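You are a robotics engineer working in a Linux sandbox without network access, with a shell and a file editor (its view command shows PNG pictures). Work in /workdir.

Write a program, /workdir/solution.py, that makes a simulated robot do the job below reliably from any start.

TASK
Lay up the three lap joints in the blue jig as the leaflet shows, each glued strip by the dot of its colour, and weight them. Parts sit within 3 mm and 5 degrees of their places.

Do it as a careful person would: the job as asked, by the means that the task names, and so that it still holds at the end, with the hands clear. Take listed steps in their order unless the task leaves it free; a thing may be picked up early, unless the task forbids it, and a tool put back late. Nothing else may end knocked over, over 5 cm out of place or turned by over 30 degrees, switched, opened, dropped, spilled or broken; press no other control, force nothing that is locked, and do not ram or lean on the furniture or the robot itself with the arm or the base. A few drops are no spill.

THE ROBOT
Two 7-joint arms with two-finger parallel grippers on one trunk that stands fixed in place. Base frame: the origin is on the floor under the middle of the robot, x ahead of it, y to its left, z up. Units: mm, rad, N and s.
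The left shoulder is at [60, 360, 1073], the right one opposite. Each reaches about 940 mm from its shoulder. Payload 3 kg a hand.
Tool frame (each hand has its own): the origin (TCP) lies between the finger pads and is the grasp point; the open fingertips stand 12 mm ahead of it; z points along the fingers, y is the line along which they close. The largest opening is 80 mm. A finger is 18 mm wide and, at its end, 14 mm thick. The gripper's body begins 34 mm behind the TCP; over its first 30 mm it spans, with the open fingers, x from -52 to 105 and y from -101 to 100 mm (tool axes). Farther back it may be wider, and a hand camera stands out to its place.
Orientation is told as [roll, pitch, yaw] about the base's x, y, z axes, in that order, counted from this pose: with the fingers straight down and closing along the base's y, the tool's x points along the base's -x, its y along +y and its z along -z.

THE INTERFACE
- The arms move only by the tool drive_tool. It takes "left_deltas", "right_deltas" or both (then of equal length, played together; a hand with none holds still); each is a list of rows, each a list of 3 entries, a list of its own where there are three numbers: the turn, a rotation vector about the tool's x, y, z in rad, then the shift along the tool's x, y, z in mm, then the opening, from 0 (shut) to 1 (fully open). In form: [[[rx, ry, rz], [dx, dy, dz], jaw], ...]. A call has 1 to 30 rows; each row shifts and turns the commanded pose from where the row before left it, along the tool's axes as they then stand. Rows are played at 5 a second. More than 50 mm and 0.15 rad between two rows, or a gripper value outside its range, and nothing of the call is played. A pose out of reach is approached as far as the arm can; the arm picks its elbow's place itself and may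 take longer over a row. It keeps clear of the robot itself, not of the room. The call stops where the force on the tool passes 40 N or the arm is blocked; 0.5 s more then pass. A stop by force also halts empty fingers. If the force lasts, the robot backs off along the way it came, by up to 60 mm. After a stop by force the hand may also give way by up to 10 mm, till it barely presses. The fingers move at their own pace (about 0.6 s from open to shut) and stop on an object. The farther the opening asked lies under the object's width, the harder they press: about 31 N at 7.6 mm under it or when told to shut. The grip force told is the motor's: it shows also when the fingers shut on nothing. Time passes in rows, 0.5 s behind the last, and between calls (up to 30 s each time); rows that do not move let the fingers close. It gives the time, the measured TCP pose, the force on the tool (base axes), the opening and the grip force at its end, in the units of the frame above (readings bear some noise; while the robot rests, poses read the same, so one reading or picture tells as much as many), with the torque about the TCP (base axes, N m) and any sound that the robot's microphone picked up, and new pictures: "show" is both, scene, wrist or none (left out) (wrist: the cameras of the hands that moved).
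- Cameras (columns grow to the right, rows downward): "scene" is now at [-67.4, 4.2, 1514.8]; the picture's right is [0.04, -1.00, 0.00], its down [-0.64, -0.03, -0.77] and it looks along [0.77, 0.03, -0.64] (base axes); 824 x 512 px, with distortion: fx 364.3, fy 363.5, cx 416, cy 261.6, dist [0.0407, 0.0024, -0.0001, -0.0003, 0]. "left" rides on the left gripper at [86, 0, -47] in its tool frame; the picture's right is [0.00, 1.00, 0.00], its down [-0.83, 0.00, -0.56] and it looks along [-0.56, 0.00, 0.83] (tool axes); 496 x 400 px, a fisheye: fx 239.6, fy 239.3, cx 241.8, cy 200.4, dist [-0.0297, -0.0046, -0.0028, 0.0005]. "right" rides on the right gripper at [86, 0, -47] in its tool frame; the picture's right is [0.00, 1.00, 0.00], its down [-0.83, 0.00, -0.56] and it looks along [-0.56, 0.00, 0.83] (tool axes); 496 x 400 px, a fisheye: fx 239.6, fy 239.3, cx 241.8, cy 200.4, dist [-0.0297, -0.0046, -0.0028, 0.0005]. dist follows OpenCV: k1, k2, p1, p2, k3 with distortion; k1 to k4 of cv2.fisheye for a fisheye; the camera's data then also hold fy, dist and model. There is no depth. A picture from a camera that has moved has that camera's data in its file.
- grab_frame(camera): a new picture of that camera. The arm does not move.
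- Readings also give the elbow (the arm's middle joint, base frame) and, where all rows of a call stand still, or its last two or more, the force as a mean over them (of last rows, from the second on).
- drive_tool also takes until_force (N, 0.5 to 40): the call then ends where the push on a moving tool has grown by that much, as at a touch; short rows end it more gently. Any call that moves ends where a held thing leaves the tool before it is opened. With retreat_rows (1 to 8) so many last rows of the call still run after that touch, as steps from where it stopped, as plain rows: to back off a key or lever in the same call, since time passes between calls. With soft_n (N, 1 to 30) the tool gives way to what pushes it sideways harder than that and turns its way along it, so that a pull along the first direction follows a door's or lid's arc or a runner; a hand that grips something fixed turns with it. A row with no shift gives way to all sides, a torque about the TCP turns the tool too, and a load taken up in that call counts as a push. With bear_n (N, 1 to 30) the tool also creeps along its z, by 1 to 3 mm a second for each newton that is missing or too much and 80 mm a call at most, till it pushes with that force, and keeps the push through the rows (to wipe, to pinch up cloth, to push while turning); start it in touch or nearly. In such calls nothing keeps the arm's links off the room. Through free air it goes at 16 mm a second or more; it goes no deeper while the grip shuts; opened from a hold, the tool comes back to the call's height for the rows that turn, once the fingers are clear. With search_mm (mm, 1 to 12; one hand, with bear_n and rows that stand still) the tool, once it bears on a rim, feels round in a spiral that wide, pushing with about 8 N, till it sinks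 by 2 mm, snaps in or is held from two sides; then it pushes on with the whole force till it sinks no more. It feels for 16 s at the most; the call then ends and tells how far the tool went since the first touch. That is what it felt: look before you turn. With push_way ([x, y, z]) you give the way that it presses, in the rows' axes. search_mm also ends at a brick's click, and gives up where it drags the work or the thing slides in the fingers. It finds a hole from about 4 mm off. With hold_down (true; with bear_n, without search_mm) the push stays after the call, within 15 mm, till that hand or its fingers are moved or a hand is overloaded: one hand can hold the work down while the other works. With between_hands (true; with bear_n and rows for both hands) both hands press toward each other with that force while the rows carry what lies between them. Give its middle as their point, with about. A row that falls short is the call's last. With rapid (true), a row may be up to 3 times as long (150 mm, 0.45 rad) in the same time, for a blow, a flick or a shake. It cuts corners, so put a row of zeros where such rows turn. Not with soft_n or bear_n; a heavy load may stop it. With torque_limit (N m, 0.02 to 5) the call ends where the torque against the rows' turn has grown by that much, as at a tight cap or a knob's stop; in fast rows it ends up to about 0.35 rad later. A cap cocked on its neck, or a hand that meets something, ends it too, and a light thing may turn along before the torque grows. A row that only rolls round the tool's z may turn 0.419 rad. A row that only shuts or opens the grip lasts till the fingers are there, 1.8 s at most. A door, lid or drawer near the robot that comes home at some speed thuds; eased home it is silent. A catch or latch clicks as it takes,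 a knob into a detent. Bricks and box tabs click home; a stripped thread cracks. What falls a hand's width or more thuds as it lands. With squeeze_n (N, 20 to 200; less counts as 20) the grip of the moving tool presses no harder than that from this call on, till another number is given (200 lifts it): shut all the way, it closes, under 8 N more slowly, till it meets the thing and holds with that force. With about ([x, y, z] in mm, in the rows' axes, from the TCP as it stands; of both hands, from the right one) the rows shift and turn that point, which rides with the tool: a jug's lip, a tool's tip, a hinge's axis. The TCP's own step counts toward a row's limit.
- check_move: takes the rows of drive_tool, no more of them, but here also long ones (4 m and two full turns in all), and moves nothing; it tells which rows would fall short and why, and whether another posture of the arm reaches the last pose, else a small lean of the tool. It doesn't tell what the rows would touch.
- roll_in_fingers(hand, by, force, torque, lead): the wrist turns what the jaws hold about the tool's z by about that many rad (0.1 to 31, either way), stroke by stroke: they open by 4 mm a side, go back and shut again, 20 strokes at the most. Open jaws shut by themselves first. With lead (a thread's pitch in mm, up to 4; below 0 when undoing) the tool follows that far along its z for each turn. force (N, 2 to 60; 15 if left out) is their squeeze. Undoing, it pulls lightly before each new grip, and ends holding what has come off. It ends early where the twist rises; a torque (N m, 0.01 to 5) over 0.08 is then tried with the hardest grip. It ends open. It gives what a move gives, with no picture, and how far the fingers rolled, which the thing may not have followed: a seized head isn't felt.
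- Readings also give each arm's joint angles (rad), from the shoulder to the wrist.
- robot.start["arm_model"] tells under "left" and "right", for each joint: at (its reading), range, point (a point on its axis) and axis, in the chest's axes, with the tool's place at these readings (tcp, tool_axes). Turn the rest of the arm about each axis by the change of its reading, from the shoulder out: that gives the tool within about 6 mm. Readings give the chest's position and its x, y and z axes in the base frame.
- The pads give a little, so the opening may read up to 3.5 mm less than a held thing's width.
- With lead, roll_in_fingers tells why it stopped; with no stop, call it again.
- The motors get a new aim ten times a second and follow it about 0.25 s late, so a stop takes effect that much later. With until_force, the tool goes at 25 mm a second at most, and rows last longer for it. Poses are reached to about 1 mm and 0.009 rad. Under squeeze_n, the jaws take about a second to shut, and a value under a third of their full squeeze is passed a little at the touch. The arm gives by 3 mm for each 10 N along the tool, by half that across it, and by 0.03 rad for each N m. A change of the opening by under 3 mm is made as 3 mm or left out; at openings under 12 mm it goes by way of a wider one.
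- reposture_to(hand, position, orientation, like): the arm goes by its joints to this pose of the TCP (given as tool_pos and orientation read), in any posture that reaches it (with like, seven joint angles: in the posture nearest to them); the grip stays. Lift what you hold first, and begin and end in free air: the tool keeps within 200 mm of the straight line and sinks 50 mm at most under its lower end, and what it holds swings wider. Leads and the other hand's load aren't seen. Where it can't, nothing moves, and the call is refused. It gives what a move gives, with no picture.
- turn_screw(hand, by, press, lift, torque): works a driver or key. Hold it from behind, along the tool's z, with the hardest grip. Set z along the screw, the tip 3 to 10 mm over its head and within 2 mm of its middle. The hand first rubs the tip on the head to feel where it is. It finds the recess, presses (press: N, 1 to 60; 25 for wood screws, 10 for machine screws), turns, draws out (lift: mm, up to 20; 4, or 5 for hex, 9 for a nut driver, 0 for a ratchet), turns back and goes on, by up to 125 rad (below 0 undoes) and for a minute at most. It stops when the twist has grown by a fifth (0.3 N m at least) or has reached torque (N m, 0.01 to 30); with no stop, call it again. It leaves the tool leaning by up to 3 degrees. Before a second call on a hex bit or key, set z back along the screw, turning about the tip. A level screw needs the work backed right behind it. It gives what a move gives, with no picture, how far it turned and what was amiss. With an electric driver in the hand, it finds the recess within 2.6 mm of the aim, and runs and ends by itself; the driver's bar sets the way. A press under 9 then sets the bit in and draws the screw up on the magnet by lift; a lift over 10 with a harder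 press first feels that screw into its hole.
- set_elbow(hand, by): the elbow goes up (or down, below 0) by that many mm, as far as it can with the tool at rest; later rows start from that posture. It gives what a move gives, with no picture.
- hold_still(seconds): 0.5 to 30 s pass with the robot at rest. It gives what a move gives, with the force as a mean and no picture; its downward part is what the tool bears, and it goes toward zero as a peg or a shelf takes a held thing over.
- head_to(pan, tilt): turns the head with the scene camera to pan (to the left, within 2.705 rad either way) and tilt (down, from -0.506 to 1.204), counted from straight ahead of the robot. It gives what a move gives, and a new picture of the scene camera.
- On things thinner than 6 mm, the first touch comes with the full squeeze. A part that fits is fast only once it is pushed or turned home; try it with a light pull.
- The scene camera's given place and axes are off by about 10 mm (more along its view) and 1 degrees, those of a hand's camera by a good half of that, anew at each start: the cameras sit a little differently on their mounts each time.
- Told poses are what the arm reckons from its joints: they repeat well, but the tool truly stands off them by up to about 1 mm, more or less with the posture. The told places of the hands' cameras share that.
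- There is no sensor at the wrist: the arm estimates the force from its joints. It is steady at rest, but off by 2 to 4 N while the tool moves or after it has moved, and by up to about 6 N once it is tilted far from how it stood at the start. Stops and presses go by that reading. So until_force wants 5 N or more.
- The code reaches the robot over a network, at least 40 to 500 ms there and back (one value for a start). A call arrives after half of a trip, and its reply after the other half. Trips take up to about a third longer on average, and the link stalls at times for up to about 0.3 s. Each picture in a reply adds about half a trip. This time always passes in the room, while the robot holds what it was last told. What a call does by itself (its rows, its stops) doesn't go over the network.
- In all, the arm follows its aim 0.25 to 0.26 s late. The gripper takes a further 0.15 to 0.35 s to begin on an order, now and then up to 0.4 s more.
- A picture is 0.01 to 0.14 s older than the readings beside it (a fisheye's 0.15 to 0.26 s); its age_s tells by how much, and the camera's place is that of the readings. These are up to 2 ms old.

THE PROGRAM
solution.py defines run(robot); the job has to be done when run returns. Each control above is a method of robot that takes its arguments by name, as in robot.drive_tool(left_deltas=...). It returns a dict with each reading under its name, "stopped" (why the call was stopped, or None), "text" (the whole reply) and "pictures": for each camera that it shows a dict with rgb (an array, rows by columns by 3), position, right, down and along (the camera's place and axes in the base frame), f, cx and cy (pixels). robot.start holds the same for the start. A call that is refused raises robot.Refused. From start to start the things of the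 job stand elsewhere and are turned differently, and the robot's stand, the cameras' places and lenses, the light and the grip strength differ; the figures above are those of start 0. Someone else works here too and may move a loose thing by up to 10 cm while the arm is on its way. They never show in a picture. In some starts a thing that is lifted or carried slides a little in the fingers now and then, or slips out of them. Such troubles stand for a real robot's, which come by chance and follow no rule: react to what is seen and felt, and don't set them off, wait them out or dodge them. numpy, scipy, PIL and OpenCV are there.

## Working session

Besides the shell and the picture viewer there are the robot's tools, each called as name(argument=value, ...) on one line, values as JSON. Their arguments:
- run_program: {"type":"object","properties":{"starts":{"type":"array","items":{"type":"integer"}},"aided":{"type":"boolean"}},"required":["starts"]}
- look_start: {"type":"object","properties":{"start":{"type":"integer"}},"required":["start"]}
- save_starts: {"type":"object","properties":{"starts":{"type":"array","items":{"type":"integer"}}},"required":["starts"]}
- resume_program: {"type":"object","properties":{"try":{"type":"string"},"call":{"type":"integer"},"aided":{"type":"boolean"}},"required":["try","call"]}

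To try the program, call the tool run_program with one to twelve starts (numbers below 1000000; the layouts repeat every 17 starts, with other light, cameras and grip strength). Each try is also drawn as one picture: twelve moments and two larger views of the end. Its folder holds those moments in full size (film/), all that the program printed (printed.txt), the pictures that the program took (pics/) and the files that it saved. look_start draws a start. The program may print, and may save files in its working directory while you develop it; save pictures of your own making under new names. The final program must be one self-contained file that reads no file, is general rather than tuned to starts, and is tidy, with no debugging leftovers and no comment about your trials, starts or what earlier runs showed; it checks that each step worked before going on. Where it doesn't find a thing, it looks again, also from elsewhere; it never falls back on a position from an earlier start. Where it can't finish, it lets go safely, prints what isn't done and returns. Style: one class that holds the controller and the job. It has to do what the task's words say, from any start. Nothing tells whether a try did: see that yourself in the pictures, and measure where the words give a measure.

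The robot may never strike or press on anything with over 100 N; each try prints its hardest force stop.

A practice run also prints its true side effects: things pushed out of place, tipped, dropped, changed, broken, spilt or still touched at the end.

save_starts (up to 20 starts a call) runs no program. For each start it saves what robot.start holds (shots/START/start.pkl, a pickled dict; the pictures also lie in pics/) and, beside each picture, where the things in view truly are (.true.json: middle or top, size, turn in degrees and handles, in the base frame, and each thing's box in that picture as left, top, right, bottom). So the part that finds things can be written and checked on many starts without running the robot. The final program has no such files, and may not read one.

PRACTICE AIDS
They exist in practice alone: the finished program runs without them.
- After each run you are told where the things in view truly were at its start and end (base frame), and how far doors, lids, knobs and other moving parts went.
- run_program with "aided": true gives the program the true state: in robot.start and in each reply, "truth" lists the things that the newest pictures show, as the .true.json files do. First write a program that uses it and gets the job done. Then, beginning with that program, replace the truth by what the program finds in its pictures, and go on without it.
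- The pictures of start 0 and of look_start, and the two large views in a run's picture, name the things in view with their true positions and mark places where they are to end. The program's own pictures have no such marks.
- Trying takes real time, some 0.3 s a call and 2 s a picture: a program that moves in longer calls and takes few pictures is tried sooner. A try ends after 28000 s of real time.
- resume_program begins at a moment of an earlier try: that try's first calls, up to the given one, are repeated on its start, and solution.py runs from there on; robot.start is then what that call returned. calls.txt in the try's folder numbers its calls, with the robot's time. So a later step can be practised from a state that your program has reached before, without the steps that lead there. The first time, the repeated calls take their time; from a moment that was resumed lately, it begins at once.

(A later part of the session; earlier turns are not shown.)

View /workdir/dev/a.png

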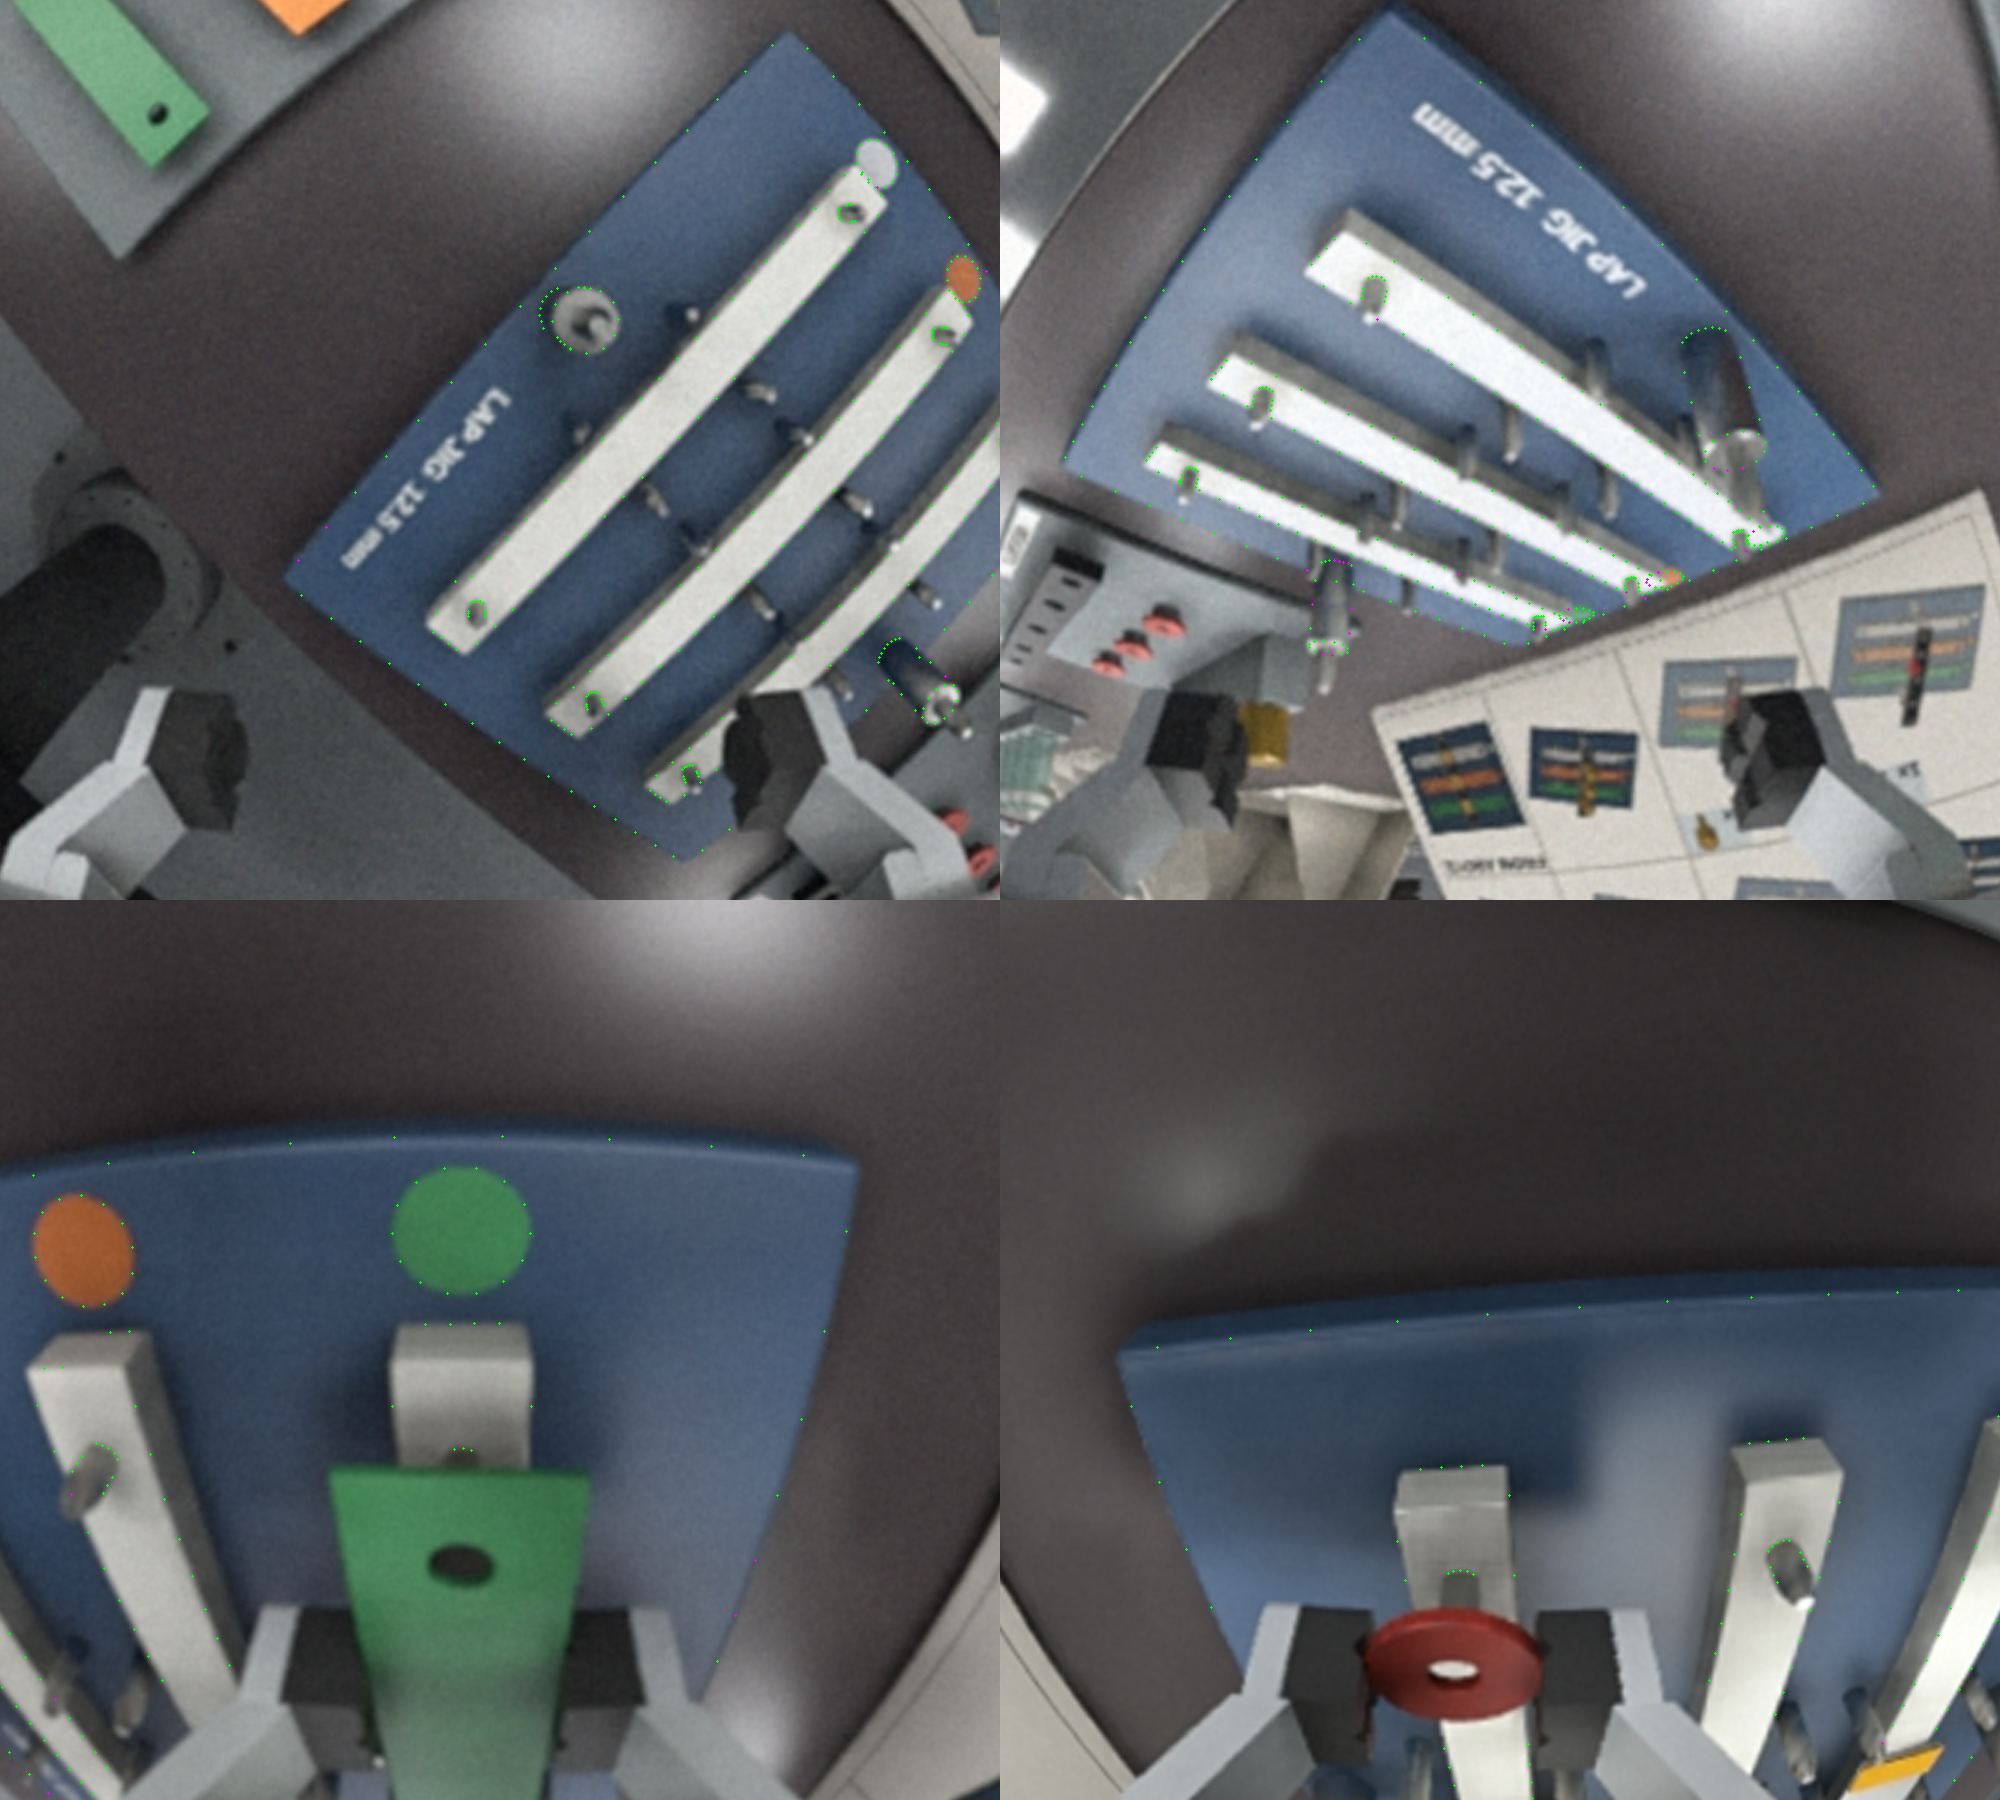

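```bash
cd /workdir && ls && ls src dev runs && wc -l src/*.py && cat dev/build.sh && cat src/00_head.py src/10_init.py src/20_body.py
```

```text
dev
pics
runs
shots
solution.py
src
start0
dev:
a.png
all.png
b.png
base.py
build.sh
cal.pkl
cam.py
debug.py
fit1.py
he7.pkl
lay.py
m2.py
m3.py
mont.py
off.py
t1.py
t2.py
t3.py
t4.py
t5.py
t6.py
t7.py
x1.py

runs:
002_start1
003_start9
004_start7
005_start7
006_start7
007_start10
007_start12
007_start13
007_start15
007_start18
007_start2
007_start3
007_start4
007_start5
007_start6
008_start7
009_start7

src:
00_head.py
10_init.py
20_body.py
30_vision.py
35_jig.py
40_find.py
50_plan.py
60_job.py
90_run.py
  121 src/00_head.py
   17 src/10_init.py
  114 src/20_body.py
  248 src/30_vision.py
  107 src/35_jig.py
   92 src/40_find.py
  106 src/50_plan.py
  180 src/60_job.py
    4 src/90_run.py
  989 total
#!/bin/bash
cd /workdir
if [ "$1" = final ]; then cat src/*.py > solution.py; else cat src/[0-8]*.py dev/debug.py $2 > solution.py; fi
python -m pyflakes solution.py 2>/dev/null; python -c "import ast;ast.parse(open('solution.py').read())"; wc -l solution.py
"""Lay up three lap joints in the blue bonding jig and weight them.

The leaflet's order: glued strips on the pins by their dots, spacer discs on the far pins, plain
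strips over disc and glue, the guide bar on its posts, and a weight through each hole of the bar.

Poses are 4 x 4 matrices in the base frame (mm, rad). A part's origin is the middle of its top face;
a strip's x points to its hole. The jig's origin is the middle of its rails' tops, and its x runs
along the rails, away from the dots.
"""
import itertools
from types import SimpleNamespace as Record

import cv2
import numpy as np
from scipy.ndimage import gaussian_filter1d, maximum_filter
from scipy.spatial.transform import Rotation

# The jig.
RAILS = (50.0, 0.0, -50.0)
RAIL_HEIGHT, PLATE_DROP = 24.0, 10.0
PIN_X, PIN_HEIGHT, DOT_X = 81.75, 12.0, -108.0
GUIDE_X, GUIDE_Y, GUIDE_HEIGHT = 22.0, 16.0, 10.0
POST_Y, POST_SHOULDER, POST_HEIGHT = 88.0, 26.0, 44.0

# The parts: half length, half width, height, holes as (x, radius), and how far below the top the
# fingertips should and must reach.
SHAPES = {
    "strip": Record(a=50.0, b=12.5, height=2.0, round=False, holes=[(38.0, 3.6)], grip_depth=7.8, least_depth=3.4),
    "disc": Record(a=12.0, b=12.0, height=2.5, round=True, holes=[(0.0, 3.7)], grip_depth=8.0, least_depth=4.0),
    "bar": Record(a=100.0, b=13.0, height=10.0, round=False, grip_depth=14.0, least_depth=8.0,
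                  holes=[(-88.0, 5.3), (-50.0, 6.3), (0.0, 6.3), (50.0, 6.3), (88.0, 5.3)]),
    "weight": Record(a=14.5, b=14.5, height=66.0, round=True, holes=[], grip_depth=23.0, least_depth=10.0),
}
GLUE_X, GLUE_HEIGHT = -37.5, 0.8
STRIP_COLOURS = ("green", "orange", "silver")
HEAD_HEIGHT, STEM_RADIUS = 30.0, 5.0
BOARD_HEIGHT, STAND_HEIGHT, RACK_HEIGHT = 8.0, 16.0, 46.0
USUAL_BENCH = 830.0
MAP_CORNER, MAP_SIZE, MARGINS = (250, -900), (900, 1800), (2.0, 3.3, 5.0)

# The robot.
SIDE = {"left": 1.0, "right": -1.0}
SHOULDER = {hand: np.array([60.0, 360.0 * side, 1073.0]) for hand, side in SIDE.items()}
ARM_LENGTH, WRIST_OFFSET, WRIST_TO_TCP = 719.4, 88.0, 207.0
TWIST_MIDDLE, TWIST_RANGE = 0.785, 2.862
AIM_STEPS = np.array([1.0, 1.0, 1.0, *np.radians([0.5, 0.5, 0.5])])
FULL_OPENING, JAW_PLAY, LEAST_SPARE = 80.0, 9.0, 5.0
DOWN = np.diag([-1.0, 1.0, -1.0, 1.0])


def pose(x=0.0, y=0.0, z=0.0, roll=0.0, pitch=0.0, yaw=0.0):
    cr, sr, cp, sp, cy, sy = (f(a) for a in (roll, pitch, yaw) for f in (np.cos, np.sin))
    return np.array([[cy * cp, cy * sp * sr - sy * cr, cy * sp * cr + sy * sr, x],
                     [sy * cp, sy * sp * sr + cy * cr, sy * sp * cr - cy * sr, y],
                     [-sp, cp * sr, cp * cr, z],
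                     [0.0, 0.0, 0.0, 1.0]])


def numbers(frame):
    """The six arguments of pose() that give this frame."""
    return np.array([*frame[:3, 3], np.arctan2(frame[2, 1], frame[2, 2]),
                     -np.arcsin(np.clip(frame[2, 0], -1, 1)), np.arctan2(frame[1, 0], frame[0, 0])])


def apply(frame, points):
    return np.asarray(points) @ frame[:3, :3].T + frame[:3, 3]


def inverse(frame):
    return np.linalg.inv(frame)


def raised(frame, by):
    return pose(z=by) @ frame


def unit(vectors):
    return vectors / np.maximum(np.linalg.norm(vectors, axis=-1, keepdims=True), 1e-9)


def wrap(angle):
    return (angle + np.pi) % (2 * np.pi) - np.pi


def line(start, end, count):
    """Points along a straight edge, each with the edge's direction."""
    start, end = np.array(start, float), np.array(end, float)
    points = start + np.outer((np.arange(count) + 0.5) / count, end - start)
    return np.hstack([points, np.tile(unit(end - start), (count, 1))])


def arc(x, y, z, radius, count, middle=0.0, half=np.pi):
    """Points along a level arc, each with the arc's direction: anticlockwise, unless half is negative."""
    angles = middle + half * ((2 * np.arange(count) + 1) / count - 1)
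    c, s, way = np.cos(angles), np.sin(angles), np.sign(half)
    return np.stack([x + radius * c, y + radius * s, z + 0 * c, -way * s, way * c, 0 * c], 1)


def oblong(y, z, a, b, along, across):
    """The two long and the two short edges of a level rectangle, running anticlockwise."""
    return ([line((s * (a - 2), y + s * b, z), (s * (2 - a), y + s * b, z), along) for s in (1, -1)]
            + [line((s * a, y + s * (2 - b), z), (s * a, y + s * (b - 2), z), across) for s in (1, -1)])


def corners(low, high):
    return np.array(list(itertools.product(*zip(low, high))), float)


def gap(one, other):
    """How far apart two frames' origins are, seen from above."""
    return np.linalg.norm(one[:2, 3] - other[:2, 3])


def tilt(frame):
    return np.arccos(np.clip(frame[2, 2], -1, 1))


def levelled(frame):
    return pose(*frame[:3, 3], yaw=numbers(frame)[5])


class LapJointJob:
    """Finds the jig and the parts with the cameras, and lays the parts up one by one."""

    def __init__(self, robot):
        self.robot = robot
        self.reply = robot.start
        self.aim = {hand: self.stance(hand, self.tool_pose(robot.start, hand)) for hand in SIDE}
        self.opening = dict.fromkeys(SIDE, FULL_OPENING)
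        self.hand = None
        self.gain = {}
        self.mount = {camera: np.eye(4) for camera in (*SIDE, "scene")}
        self.bench = USUAL_BENCH
        self.jig = None
        self.seats = []
        self.loose = []
        self.load = None

    # ------------------------------------------------------------------ the arms

    @staticmethod
    def tool_pose(reply, hand):
        return pose(*reply[hand + "_tool_pos"], *reply[hand + "_orientation"]) @ DOWN

    @property
    def tool(self):
        return self.tool_pose(self.reply, self.hand)

    @staticmethod
    def hand_boxes(narrow, wide):
        """The hand as boxes in the tool frame, for openings in that range: pads, fingers, body and camera."""
        n, w = narrow / 2, wide / 2
        boxes = [((-9, n, -6), (9, w + 14, 12)), ((-9, -w - 14, -6), (9, -n, 12)),
                 ((-12, n + 5, -34), (12, w + 24, -6)), ((-12, -w - 24, -34), (12, -n - 5, -6)),
                 ((-20, -102, -95), (20, 102, -34)), ((-24, -102, -95), (24, 102, -48)),
                 ((-52, -17, -82), (-24, 17, -42)), ((72, -15, -85), (98, 15, -45)), ((24, -15, -95), (110, 15, -58))]
        return [(np.array(low, float), np.array(high, float)) for low, high in boxes]

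    @staticmethod
    def reach(hand, tool):
        """The reach that the arm has to spare at a pose, and the wrist's twist from the middle of its range."""
        x, y, z = (SHOULDER[hand] - tool[:3, 3]) @ tool[:3, :3]
        spare = ARM_LENGTH - np.hypot(z + WRIST_TO_TCP, np.hypot(x, y) - WRIST_OFFSET)
        return spare, wrap(np.arctan2(y, x) + SIDE[hand] * TWIST_MIDDLE)

    def stance(self, hand, tool):
        """A tool pose as six numbers, with the yaw counted the way that the wrist can wind."""
        values = numbers(tool @ DOWN)
        x, y = values[:2] - SHOULDER[hand][:2]
        rough = np.arctan2(y, x) + self.reach(hand, tool)[1] - SIDE[hand] * TWIST_MIDDLE
        values[5] = rough + wrap(values[5] - rough)
        return values

    def within_reach(self, hand, stance):
        """The stance, drawn toward the shoulder if the arm is too short for it."""
        stance = np.array(stance, float)
        for _ in range(3):
            lack = max(LEAST_SPARE - 2 - self.reach(hand, pose(*stance) @ DOWN)[0], 0)
            stance[:2] += lack * unit(SHOULDER[hand][:2] - stance[:2])
        return stance

    def drive(self, stances, step=40.0, **options):
        """Move the working hand straight from stance to stance. Tells whether it got there."""
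        hand = self.hand
        path = [self.aim[hand]]
        for goal in stances:
            goal = self.within_reach(hand, goal)
            way = goal - path[-1]
            count = int(max(np.linalg.norm(way[:3]) / step, np.abs(way[3:]).sum() / 0.13)) + 1
            path += [self.within_reach(hand, goal - way * k / count) for k in reversed(range(count))]
        for first in range(0, len(path) - 1, 30):
            some = path[first:first + 31]
            moves = [DOWN @ inverse(pose(*one)) @ pose(*other) @ DOWN for one, other in zip(some, some[1:])]
            rows = [[Rotation.from_matrix(move[:3, :3]).as_rotvec().tolist(), move[:3, 3].tolist(),
                     self.opening[hand] / FULL_OPENING] for move in moves]
            self.reply = self.robot.drive_tool(**{hand + "_deltas": rows}, **options)
            self.aim[hand] = some[-1]
            reached = self.stance(hand, self.tool)
            miss = reached - some[-1]
            if self.reply["stopped"] or np.linalg.norm(miss[:3]) > 8 or np.abs(wrap(miss[3:])).max() > 0.08:
                self.aim[hand] = reached
                return False
        return True

    def nudge(self, tool, **options):
        """Move by what lies between the measured pose and this one, in the whole steps that the arm makes."""
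        way = numbers(tool @ DOWN) - numbers(self.tool @ DOWN)
        way[3:] = wrap(way[3:])
        return self.drive([self.aim[self.hand] + AIM_STEPS * np.rint(way / AIM_STEPS)], **options)

    def rise(self, by, step=15.0):
        return self.drive([self.aim[self.hand] + [0, 0, by, 0, 0, 0]], step)

    def lower(self, by, step=3.0, force=8.0):
        """Go straight down, but only till the hand meets something. Tells whether the way was free."""
        return self.drive([self.aim[self.hand] - [0, 0, by, 0, 0, 0]], step, until_force=force)

    def safe_height(self, stance):
        """The TCP's height at which the hand and its load pass over everything."""
        points = [corners(*box) for box in self.hand_boxes(0, FULL_OPENING / 2)]
        if self.load:
            shape = SHAPES[self.load.kind]
            points.append(apply(self.load.held, corners((-shape.a, -shape.b, -shape.height), (shape.a, shape.b, 0))))
        hang = stance[2] - apply(pose(*stance) @ DOWN, np.vstack(points))[:, 2].min()
        tops = [self.bench + RACK_HEIGHT + HEAD_HEIGHT] + [part.pose[2, 3] for part in self.laid() + self.loose]
        return max(tops) + 10 + hang

    def travel(self, tool):
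        """Go up, and across above everything, to a pose at or above this one."""
        up, over = self.aim[self.hand].copy(), self.stance(self.hand, tool)
        height = max(self.safe_height(up), self.safe_height(over))
        up[2], over[2] = max(up[2], height), max(over[2], height)
        return self.drive([up, over], 25.0 if self.load else 40.0)

    def set_opening(self, opening):
        self.opening[self.hand] = opening
        self.drive([self.aim[self.hand]])

    def look(self):
        self.drive([self.aim[self.hand]], show="wrist")
        return self.make_view(self.reply, self.hand)

    def park(self):
        """Take the working hand back from the bench, out of the other's way."""
        self.opening[self.hand] = FULL_OPENING
        self.travel(pose(430, 480 * SIDE[self.hand], 1130) @ DOWN)

    def use(self, hand):
        if hand != self.hand:
            self.park()
            self.hand = hand
```

```bash
cd /workdir && cat src/30_vision.py src/35_jig.py
```

```text
    # ------------------------------------------------------------------ pictures

    def make_view(self, reply, camera):
        """A picture with its colours balanced, its camera's pose and what of the hand hides."""
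        picture = reply["pictures"][camera]
        told = np.eye(4)
        told[:3, :3] = Rotation.from_matrix(
            np.stack([picture[key] for key in ("right", "down", "along")], 1)).as_matrix()
        told[:3, 3] = picture["position"]
        rgb = np.asarray(picture["rgb"], np.float32)
        if camera not in self.gain:
            # The grey gripper fills a hand picture's last rows; the room as a whole is grey too.
            grey = np.median((rgb[-12:, 200:290] if camera in SIDE else rgb).reshape(-1, 3), 0)
            self.gain[camera] = (grey.mean() / np.maximum(grey, 1)).astype(np.float32)
        view = Record(camera=camera, told=told, eye=told @ self.mount[camera], lens=picture,
                      image=rgb * self.gain[camera], screens=[])
        if camera in SIDE:
            view.tool, width = self.tool_pose(reply, camera), reply[camera + "_width"]
            view.screens = [(view.tool, *box) for box in self.hand_boxes(width - 1, width + 4)[:5]]
        return view

    @staticmethod
    def project(view, points, eye=None):
        """The pixels at which points of the base frame show."""
        eye = view.eye if eye is None else eye
        x, y, z = np.moveaxis((points - eye[:3, 3]) @ eye[:3, :3], -1, 0)
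        lens = view.lens
        k = lens["dist"]
        r = np.maximum(np.hypot(x, y), 1e-9)
        if lens["model"] == "fisheye":
            t = np.minimum(np.arctan2(r, z), 1.4)
            q = t * t
            scale = t * (1 + q * (k[0] + q * (k[1] + q * (k[2] + q * k[3])))) / r
        else:
            z = np.maximum(z, 0.4 * r)
            q = (r / z) ** 2
            scale = (1 + q * (k[0] + q * k[1])) / z
        return np.stack([lens["cx"] + lens["f"] * x * scale, lens["cy"] + lens["fy"] * y * scale], -1)

    def visible(self, view, points, screens=()):
        """Which points lie in the picture, with no box (frame, low corner, high corner) before them."""
        u, v = np.moveaxis(self.project(view, points), -1, 0)
        rows, columns = view.image.shape[:2]
        seen = (u > 5) & (u < columns - 6) & (v > 5) & (v < rows - 6)
        if view.camera in SIDE:
            seen &= np.hypot(u - view.lens["cx"], v - view.lens["cy"]) < 0.96 * view.lens["f"]
        for frame, low, high in (*view.screens, *screens):
            into = inverse(frame)
            eye = apply(into, view.eye[:3, 3])
            ray = apply(into, points) - eye
            ray[np.abs(ray) < 1e-9] = 1e-9
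            one, other = (low - eye) / ray, (high - eye) / ray
            enters, leaves = np.minimum(one, other).max(-1), np.maximum(one, other).min(-1)
            seen &= ~((enters < leaves) & (enters < 1) & (leaves > 0))
        return seen

    @staticmethod
    def pixels(image, at):
        at = np.asarray(at, np.float32)
        return cv2.remap(image, at[..., 0], at[..., 1], cv2.INTER_LINEAR, borderMode=cv2.BORDER_REPLICATE)

    def colours(self, view, frame, spots):
        """The colours at those spots of a frame that the picture shows."""
        points = apply(frame, spots)
        found = self.pixels(view.image, self.project(view, points)[None])[0]
        return found[self.visible(view, points)]

    def from_above(self, view, middle, height, size, step):
        """The picture redrawn as a map of a level plane: image, mask and each cell's place."""
        offsets = np.arange(-size / 2, size / 2, step)
        x, y = np.meshgrid(middle[0] + offsets, middle[1] + offsets)
        places = np.stack([x, y, np.full_like(x, height)], -1)
        return self.pixels(view.image, self.project(view, places)), self.visible(view, places), places

    @staticmethod
    def slopes(image, blur):
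        """Products of the image's slopes, summed over the colours: xx, xy and yy."""
        smooth = cv2.GaussianBlur(image, (0, 0), blur)
        dx, dy = (cv2.Sobel(smooth, cv2.CV_32F, *order, scale=1 / 8) for order in ((1, 0), (0, 1)))
        return np.stack([(dx * dx).sum(-1), (dx * dy).sum(-1), (dy * dy).sum(-1)], -1)

    @staticmethod
    def edge_worth(slopes, tx, ty):
        """From 0 to 1: how clearly the slopes show an edge that runs along (tx, ty)."""
        xx, xy, yy = np.moveaxis(slopes, -1, 0)
        across = np.sqrt(np.maximum(xx * ty * ty - 2 * xy * tx * ty + yy * tx * tx, 0))
        along = np.sqrt(np.maximum(xx + yy - across * across, 0))
        clear = np.maximum(across - 1.5 * along, 0)
        return clear / (clear + 6)

    @staticmethod
    def tint(colours):
        """The name of the colour of a patch, judged where glare has washed it out least."""
        if len(colours) < 3:
            return None
        depth = np.ptp(colours, axis=1) / (colours.max(1) + 10)
        red, green, blue = np.median(colours[depth >= np.percentile(depth, 60)], 0)
        top = max(red, green, blue) + 10
        if min(green - red, 2 * (green - blue)) > 0.14 * top:
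            return "green"
        if red - blue < 0.2 * top:
            return "silver"
        share = (green - blue) / (red - blue)
        return "red" if share < 0.2 else "orange"

    def face_tint(self, views, frame, spots):
        return self.tint(np.vstack([self.colours(view, frame, spots) for view in views]))

    # ------------------------------------------------------------------ fitting outlines

    @staticmethod
    def outline(kind, eye=(0.0, 0.0, 1e6)):
        """A thing's edges as seen from eye, in its own frame: runs of points, each with the height of its side."""
        if kind == "jig":
            return ([(run, PLATE_DROP) for y in RAILS for run in oblong(y, 0, 96, 8, 24, 4)]
                    + [(arc(DOT_X, y, -PLATE_DROP, 8, 14), 0) for y in RAILS]
                    + [(run, 0) for run in oblong(0, -PLATE_DROP, 119.6, 99.5, 16, 16)])
        if kind in ("weight", "whole weight"):
            radius, facing = SHAPES["weight"].a, np.arctan2(eye[1], eye[0])
            runs = [arc(0, 0, -0.5, radius - 0.3, 28)]
            trunks = [(radius, -2, 2 - HEAD_HEIGHT, 0.5 - HEAD_HEIGHT, radius - 0.3)]
            if kind == "whole weight":
                trunks.append((STEM_RADIUS, -HEAD_HEIGHT - 15, -62, -65.5, STEM_RADIUS - 1.2))
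            for r, top, bottom, rim, rim_radius in trunks:
                if np.hypot(eye[0], eye[1]) > 2 * radius:
                    half = np.arccos(r / np.hypot(eye[0], eye[1]))
                    for angle in (facing - half, facing + half):
                        x, y = r * np.cos(angle), r * np.sin(angle)
                        runs.append(line((x, y, top), (x, y, bottom), 10))
                    runs.append(arc(0, 0, rim, rim_radius, int(r), facing, 0.8 * half))
            return [(run, 0) for run in runs]
        shape = SHAPES[kind]
        rim = [arc(0, 0, 0, shape.a, 36)] if shape.round else oblong(0, 0, shape.a, shape.b, 24, 8)
        return [(run, shape.height) for run in rim + [arc(x, 0, 0, r, 14, half=-np.pi) for x, r in shape.holes]]

    def samples(self, view, kind, frame, screens, lower=False):
        """The outline's points: own places, pixels, directions in the picture, run numbers, and which are in view.

        With lower, they lie on the lower edges of the sides that face the camera, or on top of a strip's glue.
        """
        eye = apply(inverse(frame), view.eye[:3, 3])
        runs = self.outline(kind, eye)
        table = np.vstack([points for points, _ in runs])
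        run = np.repeat(np.arange(len(runs)), [len(points) for points, _ in runs])
        own, way = table[:, :3], table[:, 3:]
        if lower:
            facing = np.cross(eye - own, way)[:, 2] > 0
            glue = (own[:, 0] < GLUE_X) & (kind == "strip")
            own[:, 2] += np.where(facing, -np.array([height for _, height in runs])[run], GLUE_HEIGHT * glue)
        at = self.project(view, apply(frame, own))
        along = unit(self.project(view, apply(frame, own + 0.2 * way)) - at)
        return own, at, along, run, self.visible(view, apply(frame, own), screens)

    def edges(self, view, kind, frame, reach, screens=()):
        """For each point of the outline in view, the clearest edge within reach pixels across it."""
        own, at, along, run, seen = (np.concatenate(pair) for pair in zip(
            *(self.samples(view, kind, frame, screens, lower) for lower in (False, True))))
        across = along @ np.array([[0.0, 1.0], [-1.0, 0.0]])
        steps = np.arange(-reach - 3, reach + 3.1, 0.5)
        lines = at[:, None] + steps[:, None] * across[:, None]
        profile = np.mean([self.pixels(view.image, lines + k * along[:, None]) for k in (-1, 0, 1)], 0)
        slope = 2 * np.linalg.norm(gaussian_filter1d(profile, 1.6, axis=1, order=1, mode="nearest"), axis=2)
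        worth = (np.where(slope == maximum_filter(slope, (1, 3)), slope, 0) / (1 + (steps / reach) ** 2))[:, 6:-6]
        best = worth.argmax(1) + 6
        before, top, after = (slope[np.arange(len(own)), best + k] for k in (-1, 0, 1))
        offset = steps[best] + 0.25 * np.clip((before - after) / (before - 2 * top + after - 1e-6), -1, 1)
        good = (top > 5) & (top >= before) & (top >= after)
        # Of a side's upper and lower edge, the clearer one counts.
        count = len(own) // 2
        pick = np.arange(count) + count * (worth.max(1) * seen).reshape(2, count).argmax(0)
        pick = pick[seen[:count]]
        return Record(own=own[pick], at=(at + offset[:, None] * across)[pick], across=across[pick],
                      offset=offset[pick], good=good[pick], run=run[pick])

    def misses(self, view, found, frame, eye=None):
        away = self.project(view, apply(frame, found.own), eye) - found.at
        return (away * found.across).sum(1)[found.good]

    @staticmethod
    def solve(errors, values, spread, scale):
        """Robust least squares, with each value drawn to zero as its spread says."""
        for _ in range(4):
            now = errors(values)
            rates = np.stack([errors(values + step) - now for step in np.eye(len(values)) * 1e-4], 1) * 1e4
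            trusted = rates.T / (1 + (now / scale) ** 2)
            values = values - np.linalg.solve(trusted @ rates + np.diag(spread ** -2.0),
                                              trusted @ now + values / spread ** 2)
        return values

    def fit(self, kind, frame, views, spread, screens=(), reaches=(6, 4, 2.5, 2)):
        """Pull an outline onto the pictures' edges. Gives its pose and how well it is borne out."""
        values = np.zeros(6)
        for reach in reaches:
            found = [self.edges(view, kind, frame @ pose(*values), reach, screens) for view in views]
            values = self.solve(
                lambda v: np.concatenate([self.misses(view, f, frame @ pose(*v)) for view, f in zip(views, found)]),
                values, np.maximum(spread, 1e-5), reach / 4)
        frame = frame @ pose(*values)
        found = [self.edges(view, kind, frame, 2, screens) for view in views]
        hit = np.concatenate([f.good & (np.abs(f.offset) < 1.3) for f in found])
        run = np.concatenate([f.run for f in found])
        shares = {int(r): hit[run == r].mean() for r in np.unique(run) if (run == r).sum() >= 4}
        return Record(pose=frame, shares=shares, support=np.mean(list(shares.values())) if len(hit) >= 20 else 0.0)

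    def best_of(self, kind, frames, view, screens=()):
        """Of poses near the first one, that whose outline lies best on the picture's edges."""
        own, _, along, run, seen = self.samples(view, kind, frames[0], screens)
        if not seen.any():
            return frames[0]
        own, along, run = own[seen], along[seen], run[seen]
        slopes, frames = self.slopes(view.image, 1.2), np.array(frames)
        share = np.bincount(run)[run] ** -0.5
        scores = []
        for some in np.array_split(frames, 1 + len(frames) // 2000):
            points = own @ some[:, :3, :3].transpose(0, 2, 1) + some[:, None, :3, 3]
            scores.append(self.edge_worth(self.pixels(slopes, self.project(view, points)), *along.T) @ share)
        return frames[np.concatenate(scores).argmax()]

    @staticmethod
    def around(frame, **ranges):
        """The frame itself, then a grid of poses about it; each range is (how far, step)."""
        axes = [np.arange(-far, far + step / 2, step) for far, step in ranges.values()]
        return [frame] + [frame @ pose(**dict(zip(ranges, values))) for values in itertools.product(*axes)]

    def sweep(self, kind, view, middle, height, size, count):
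        """The level poses at that height at which the picture looks most like the outline."""
        step = 1.5
        image, seen, places = self.from_above(view, middle, height, size, step)
        slopes = self.slopes(image, 0.9)
        worth = [np.where(seen, self.edge_worth(slopes, np.cos(a), np.sin(a)), 0.2).astype(np.float32)
                 for a in np.arange(24) * np.pi / 24]
        runs = [run[::2] for run, _ in self.outline(kind)]
        table = np.vstack(runs)
        share = np.concatenate([np.full(len(run), len(run) ** -0.5, np.float32) for run in runs])
        rim, n = int(np.abs(table[:, :2]).max() / step) + 4, len(image)
        worth = [np.pad(w, rim) for w in worth]
        yaws = np.radians({"strip": np.arange(0, 360, 3), "bar": np.arange(0, 180, 2)}.get(kind, [0]))
        best, best_yaw = np.zeros((n, n), np.float32), np.zeros((n, n))
        for yaw in yaws:
            shifts = np.rint(apply(pose(yaw=yaw), table[:, :3])[:, :2] / step).astype(int) + rim
            ways = np.rint((np.arctan2(table[:, 4], table[:, 3]) + yaw) * 24 / np.pi).astype(int) % 24
            score = sum(s * worth[way][j:j + n, i:i + n] for (i, j), way, s in zip(shifts, ways, share))
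            best_yaw[score > best] = yaw
            best = np.maximum(best, score)
        tops = np.argwhere((best == maximum_filter(best, 15)) & (best > 0.36 * share.sum()) & seen)
        tops = sorted(map(tuple, tops), key=lambda cell: -best[cell])[:count]
        return [pose(*places[cell], yaw=best_yaw[cell]) for cell in tops]

    # ------------------------------------------------------------------ the jig

    def spot_jig(self, view, middle, size):
        """Where a picture shows a blue plate with three pale rails, up to a half turn; or None."""
        step, height = 3.0, self.bench + RAIL_HEIGHT - 4
        image, seen, places = self.from_above(view, middle, height, size, step)
        blue = np.clip((image[..., 2] - image[..., 0]) / (image.sum(-1) + 30), 0, 0.15) * seen
        x, y = np.meshgrid(*[np.arange(-56, 57) * step] * 2)
        best, found = 0.55, None
        for yaw in np.radians(np.arange(0, 180, 3)):
            u, v = np.abs(x * np.cos(yaw) + y * np.sin(yaw)), np.abs(y * np.cos(yaw) - x * np.sin(yaw))
            model = (u < 120) & (v < 100) & ~((u < 96) & ((v < 8) | (np.abs(v - RAILS[0]) < 8)))
            model = cv2.GaussianBlur(model.astype(np.float32), (0, 0), 1)
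            match = cv2.matchTemplate(blue.astype(np.float32) + 1e-4 * image[..., 1] / 255, model, cv2.TM_CCOEFF_NORMED)
            _, score, _, (i, j) = cv2.minMaxLoc(match)
            if score > best:
                best, found = score, pose(*places[j + 56, i + 56, :2], self.bench + RAIL_HEIGHT, yaw=yaw)
        return found

    def match_jig(self, view, guess, screens=()):
        """The jig's pose in a hand picture, from a guess that may be a half turn and 2 cm off."""
        fits = []
        for height in (0, -9, 9):
            near = self.around(raised(guess, height), x=(21, 1.5), y=(21, 1.5), yaw=(0.06, 0.02))
            start = self.best_of("jig", near, view, screens)
            fits += [self.fit("jig", start @ pose(yaw=turn), [view], np.array([9, 9, 9, 0.02, 0.02, 0.1]), screens)
                     for turn in (0, np.pi)]
            if max(fit.support for fit in fits) > 0.9:
                break
        return max(fits, key=lambda fit: fit.support)

    def calibrate(self, hand, views, jigs):
        """Find the hand camera's true mount and the jig's pose from several pictures of the jig."""
        level = pose(*np.mean([jig[:3, 3] for jig in jigs], 0), yaw=numbers(jigs[0])[5])
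        found = [self.edges(view, "jig", jig, 2) for view, jig in zip(views, jigs)]
        values, spread = np.zeros(10), np.array([6, 6, 6, 0.012, 0.012, 0.012, 20, 20, 20, 0.05])

        def errors(v):
            jig, mount = level @ pose(*v[6:9], yaw=v[9]), pose(*v[:6])
            return np.concatenate([self.misses(view, f, jig, view.told @ mount) for view, f in zip(views, found)])

        for scale in (8, 2, 1):
            values = self.solve(errors, values, spread, scale)
        self.mount[hand] = pose(*values[:6])
        for view in views:
            view.eye = view.told @ self.mount[hand]
        return level @ pose(*values[6:9], yaw=values[9]), np.median(np.abs(errors(values)))

    def glimpse_jig(self):
        """The jig's rough pose, from the head's camera."""
        for pan, down in ((0, 0.7), (0.5, 0.7), (-0.5, 0.7), (0, 0.5), (0, 0.95), (0.25, 0.6), (-0.25, 0.6)):
            self.reply = self.robot.head_to(pan=pan, tilt=down)
            jig = self.spot_jig(self.make_view(self.reply, "scene"), (700, 0), 1400)
            if jig is not None:
                return jig
        raise RuntimeError("the jig was not found")

    def look_at(self, spot, yaw, pitch, back, height):
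        """A picture of a spot on the bench, with the TCP that far back from it and above the bench."""
        shoulder = SHOULDER[self.hand][:2]
        out = np.array(spot[:2]) - back * np.array([np.cos(yaw), np.sin(yaw)]) - shoulder
        place = shoulder + unit(out) * min(np.linalg.norm(out), 740)
        self.travel(pose(*place, self.bench + height, 0, pitch, yaw) @ DOWN)
        return self.look()

    def measure_jig(self, guess):
        """Look at the jig from four sides, to find both it and the working hand's camera. Gives the pictures."""
        for lift in (0, 15, 30):
            views, jigs, side = [], [], SIDE[self.hand]
            heading = np.arctan2(*(guess[:2, 3] - SHOULDER[self.hand][:2])[::-1])
            for turn, pitch, back, height in ((0, 0, 20, 170), (-1.6, 0.3, 0, 135), (0, -0.4, 90, 130), (1.3, 0, 20, 145)):
                view = self.look_at(guess[:3, 3], heading + side * turn, pitch, back, height + lift)
                spotted = self.spot_jig(view, guess[:2, 3], 640)
                fit = self.match_jig(view, guess if spotted is None else spotted)
                if fit.support > 0.8:
                    guess = pose(*fit.pose[:2, 3], guess[2, 3], yaw=numbers(fit.pose)[5])
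                    views.append(view)
                    jigs.append(fit.pose)
            if len(views) >= 3 and all(gap(jig, guess) < 25 and jig[:3, 0] @ guess[:3, 0] > 0.99 for jig in jigs):
                jig, residue = self.calibrate(self.hand, views, jigs)
                if residue < 0.7:
                    self.jig, self.bench = jig, jig[2, 3] - RAIL_HEIGHT
                    return views
            if not views:
                self.park()
                guess = self.glimpse_jig()
        raise RuntimeError("the jig could not be measured")

    def list_seats(self, views):
        """The places of the parts in the jig's frame, in the leaflet's order, the farthest rail first."""
        rails = sorted(RAILS, key=lambda y: -apply(self.jig, (0, y, 0))[0])
        dots = {y: self.face_tint(views, self.jig, arc(DOT_X, y, -PLATE_DROP, 4, 8)[:, :3]) for y in rails}
        if set(dots.values()) != set(STRIP_COLOURS):
            return []

        def seat(name, kind, place, clear_at, colour=None, glued=False):
            """clear_at is the height above the rails at which the part is free of its pins or hole."""
            entry = clear_at + SHAPES[kind].height - place[2, 3]
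            return Record(name=name, kind=kind, place=place, entry=entry, colour=colour, glued=glued, filled=None)

        x = PIN_X - SHAPES["strip"].holes[0][0]
        return ([seat(f"glued {dots[y]} strip", "strip", pose(-x, y, 2, yaw=np.pi), PIN_HEIGHT, dots[y], True) for y in rails]
                + [seat(f"disc of the {dots[y]} joint", "disc", pose(PIN_X, y, 2.5), PIN_HEIGHT) for y in rails]
                + [seat(f"plain {dots[y]} strip", "strip", pose(x, y, 4.5), PIN_HEIGHT, dots[y]) for y in rails]
                + [seat("guide bar", "bar", pose(0, 0, 36, yaw=np.pi / 2), POST_HEIGHT)]
                + [seat(f"weight on the {dots[y]} joint", "weight", pose(0, y, 70.5), 36) for y in rails])
```

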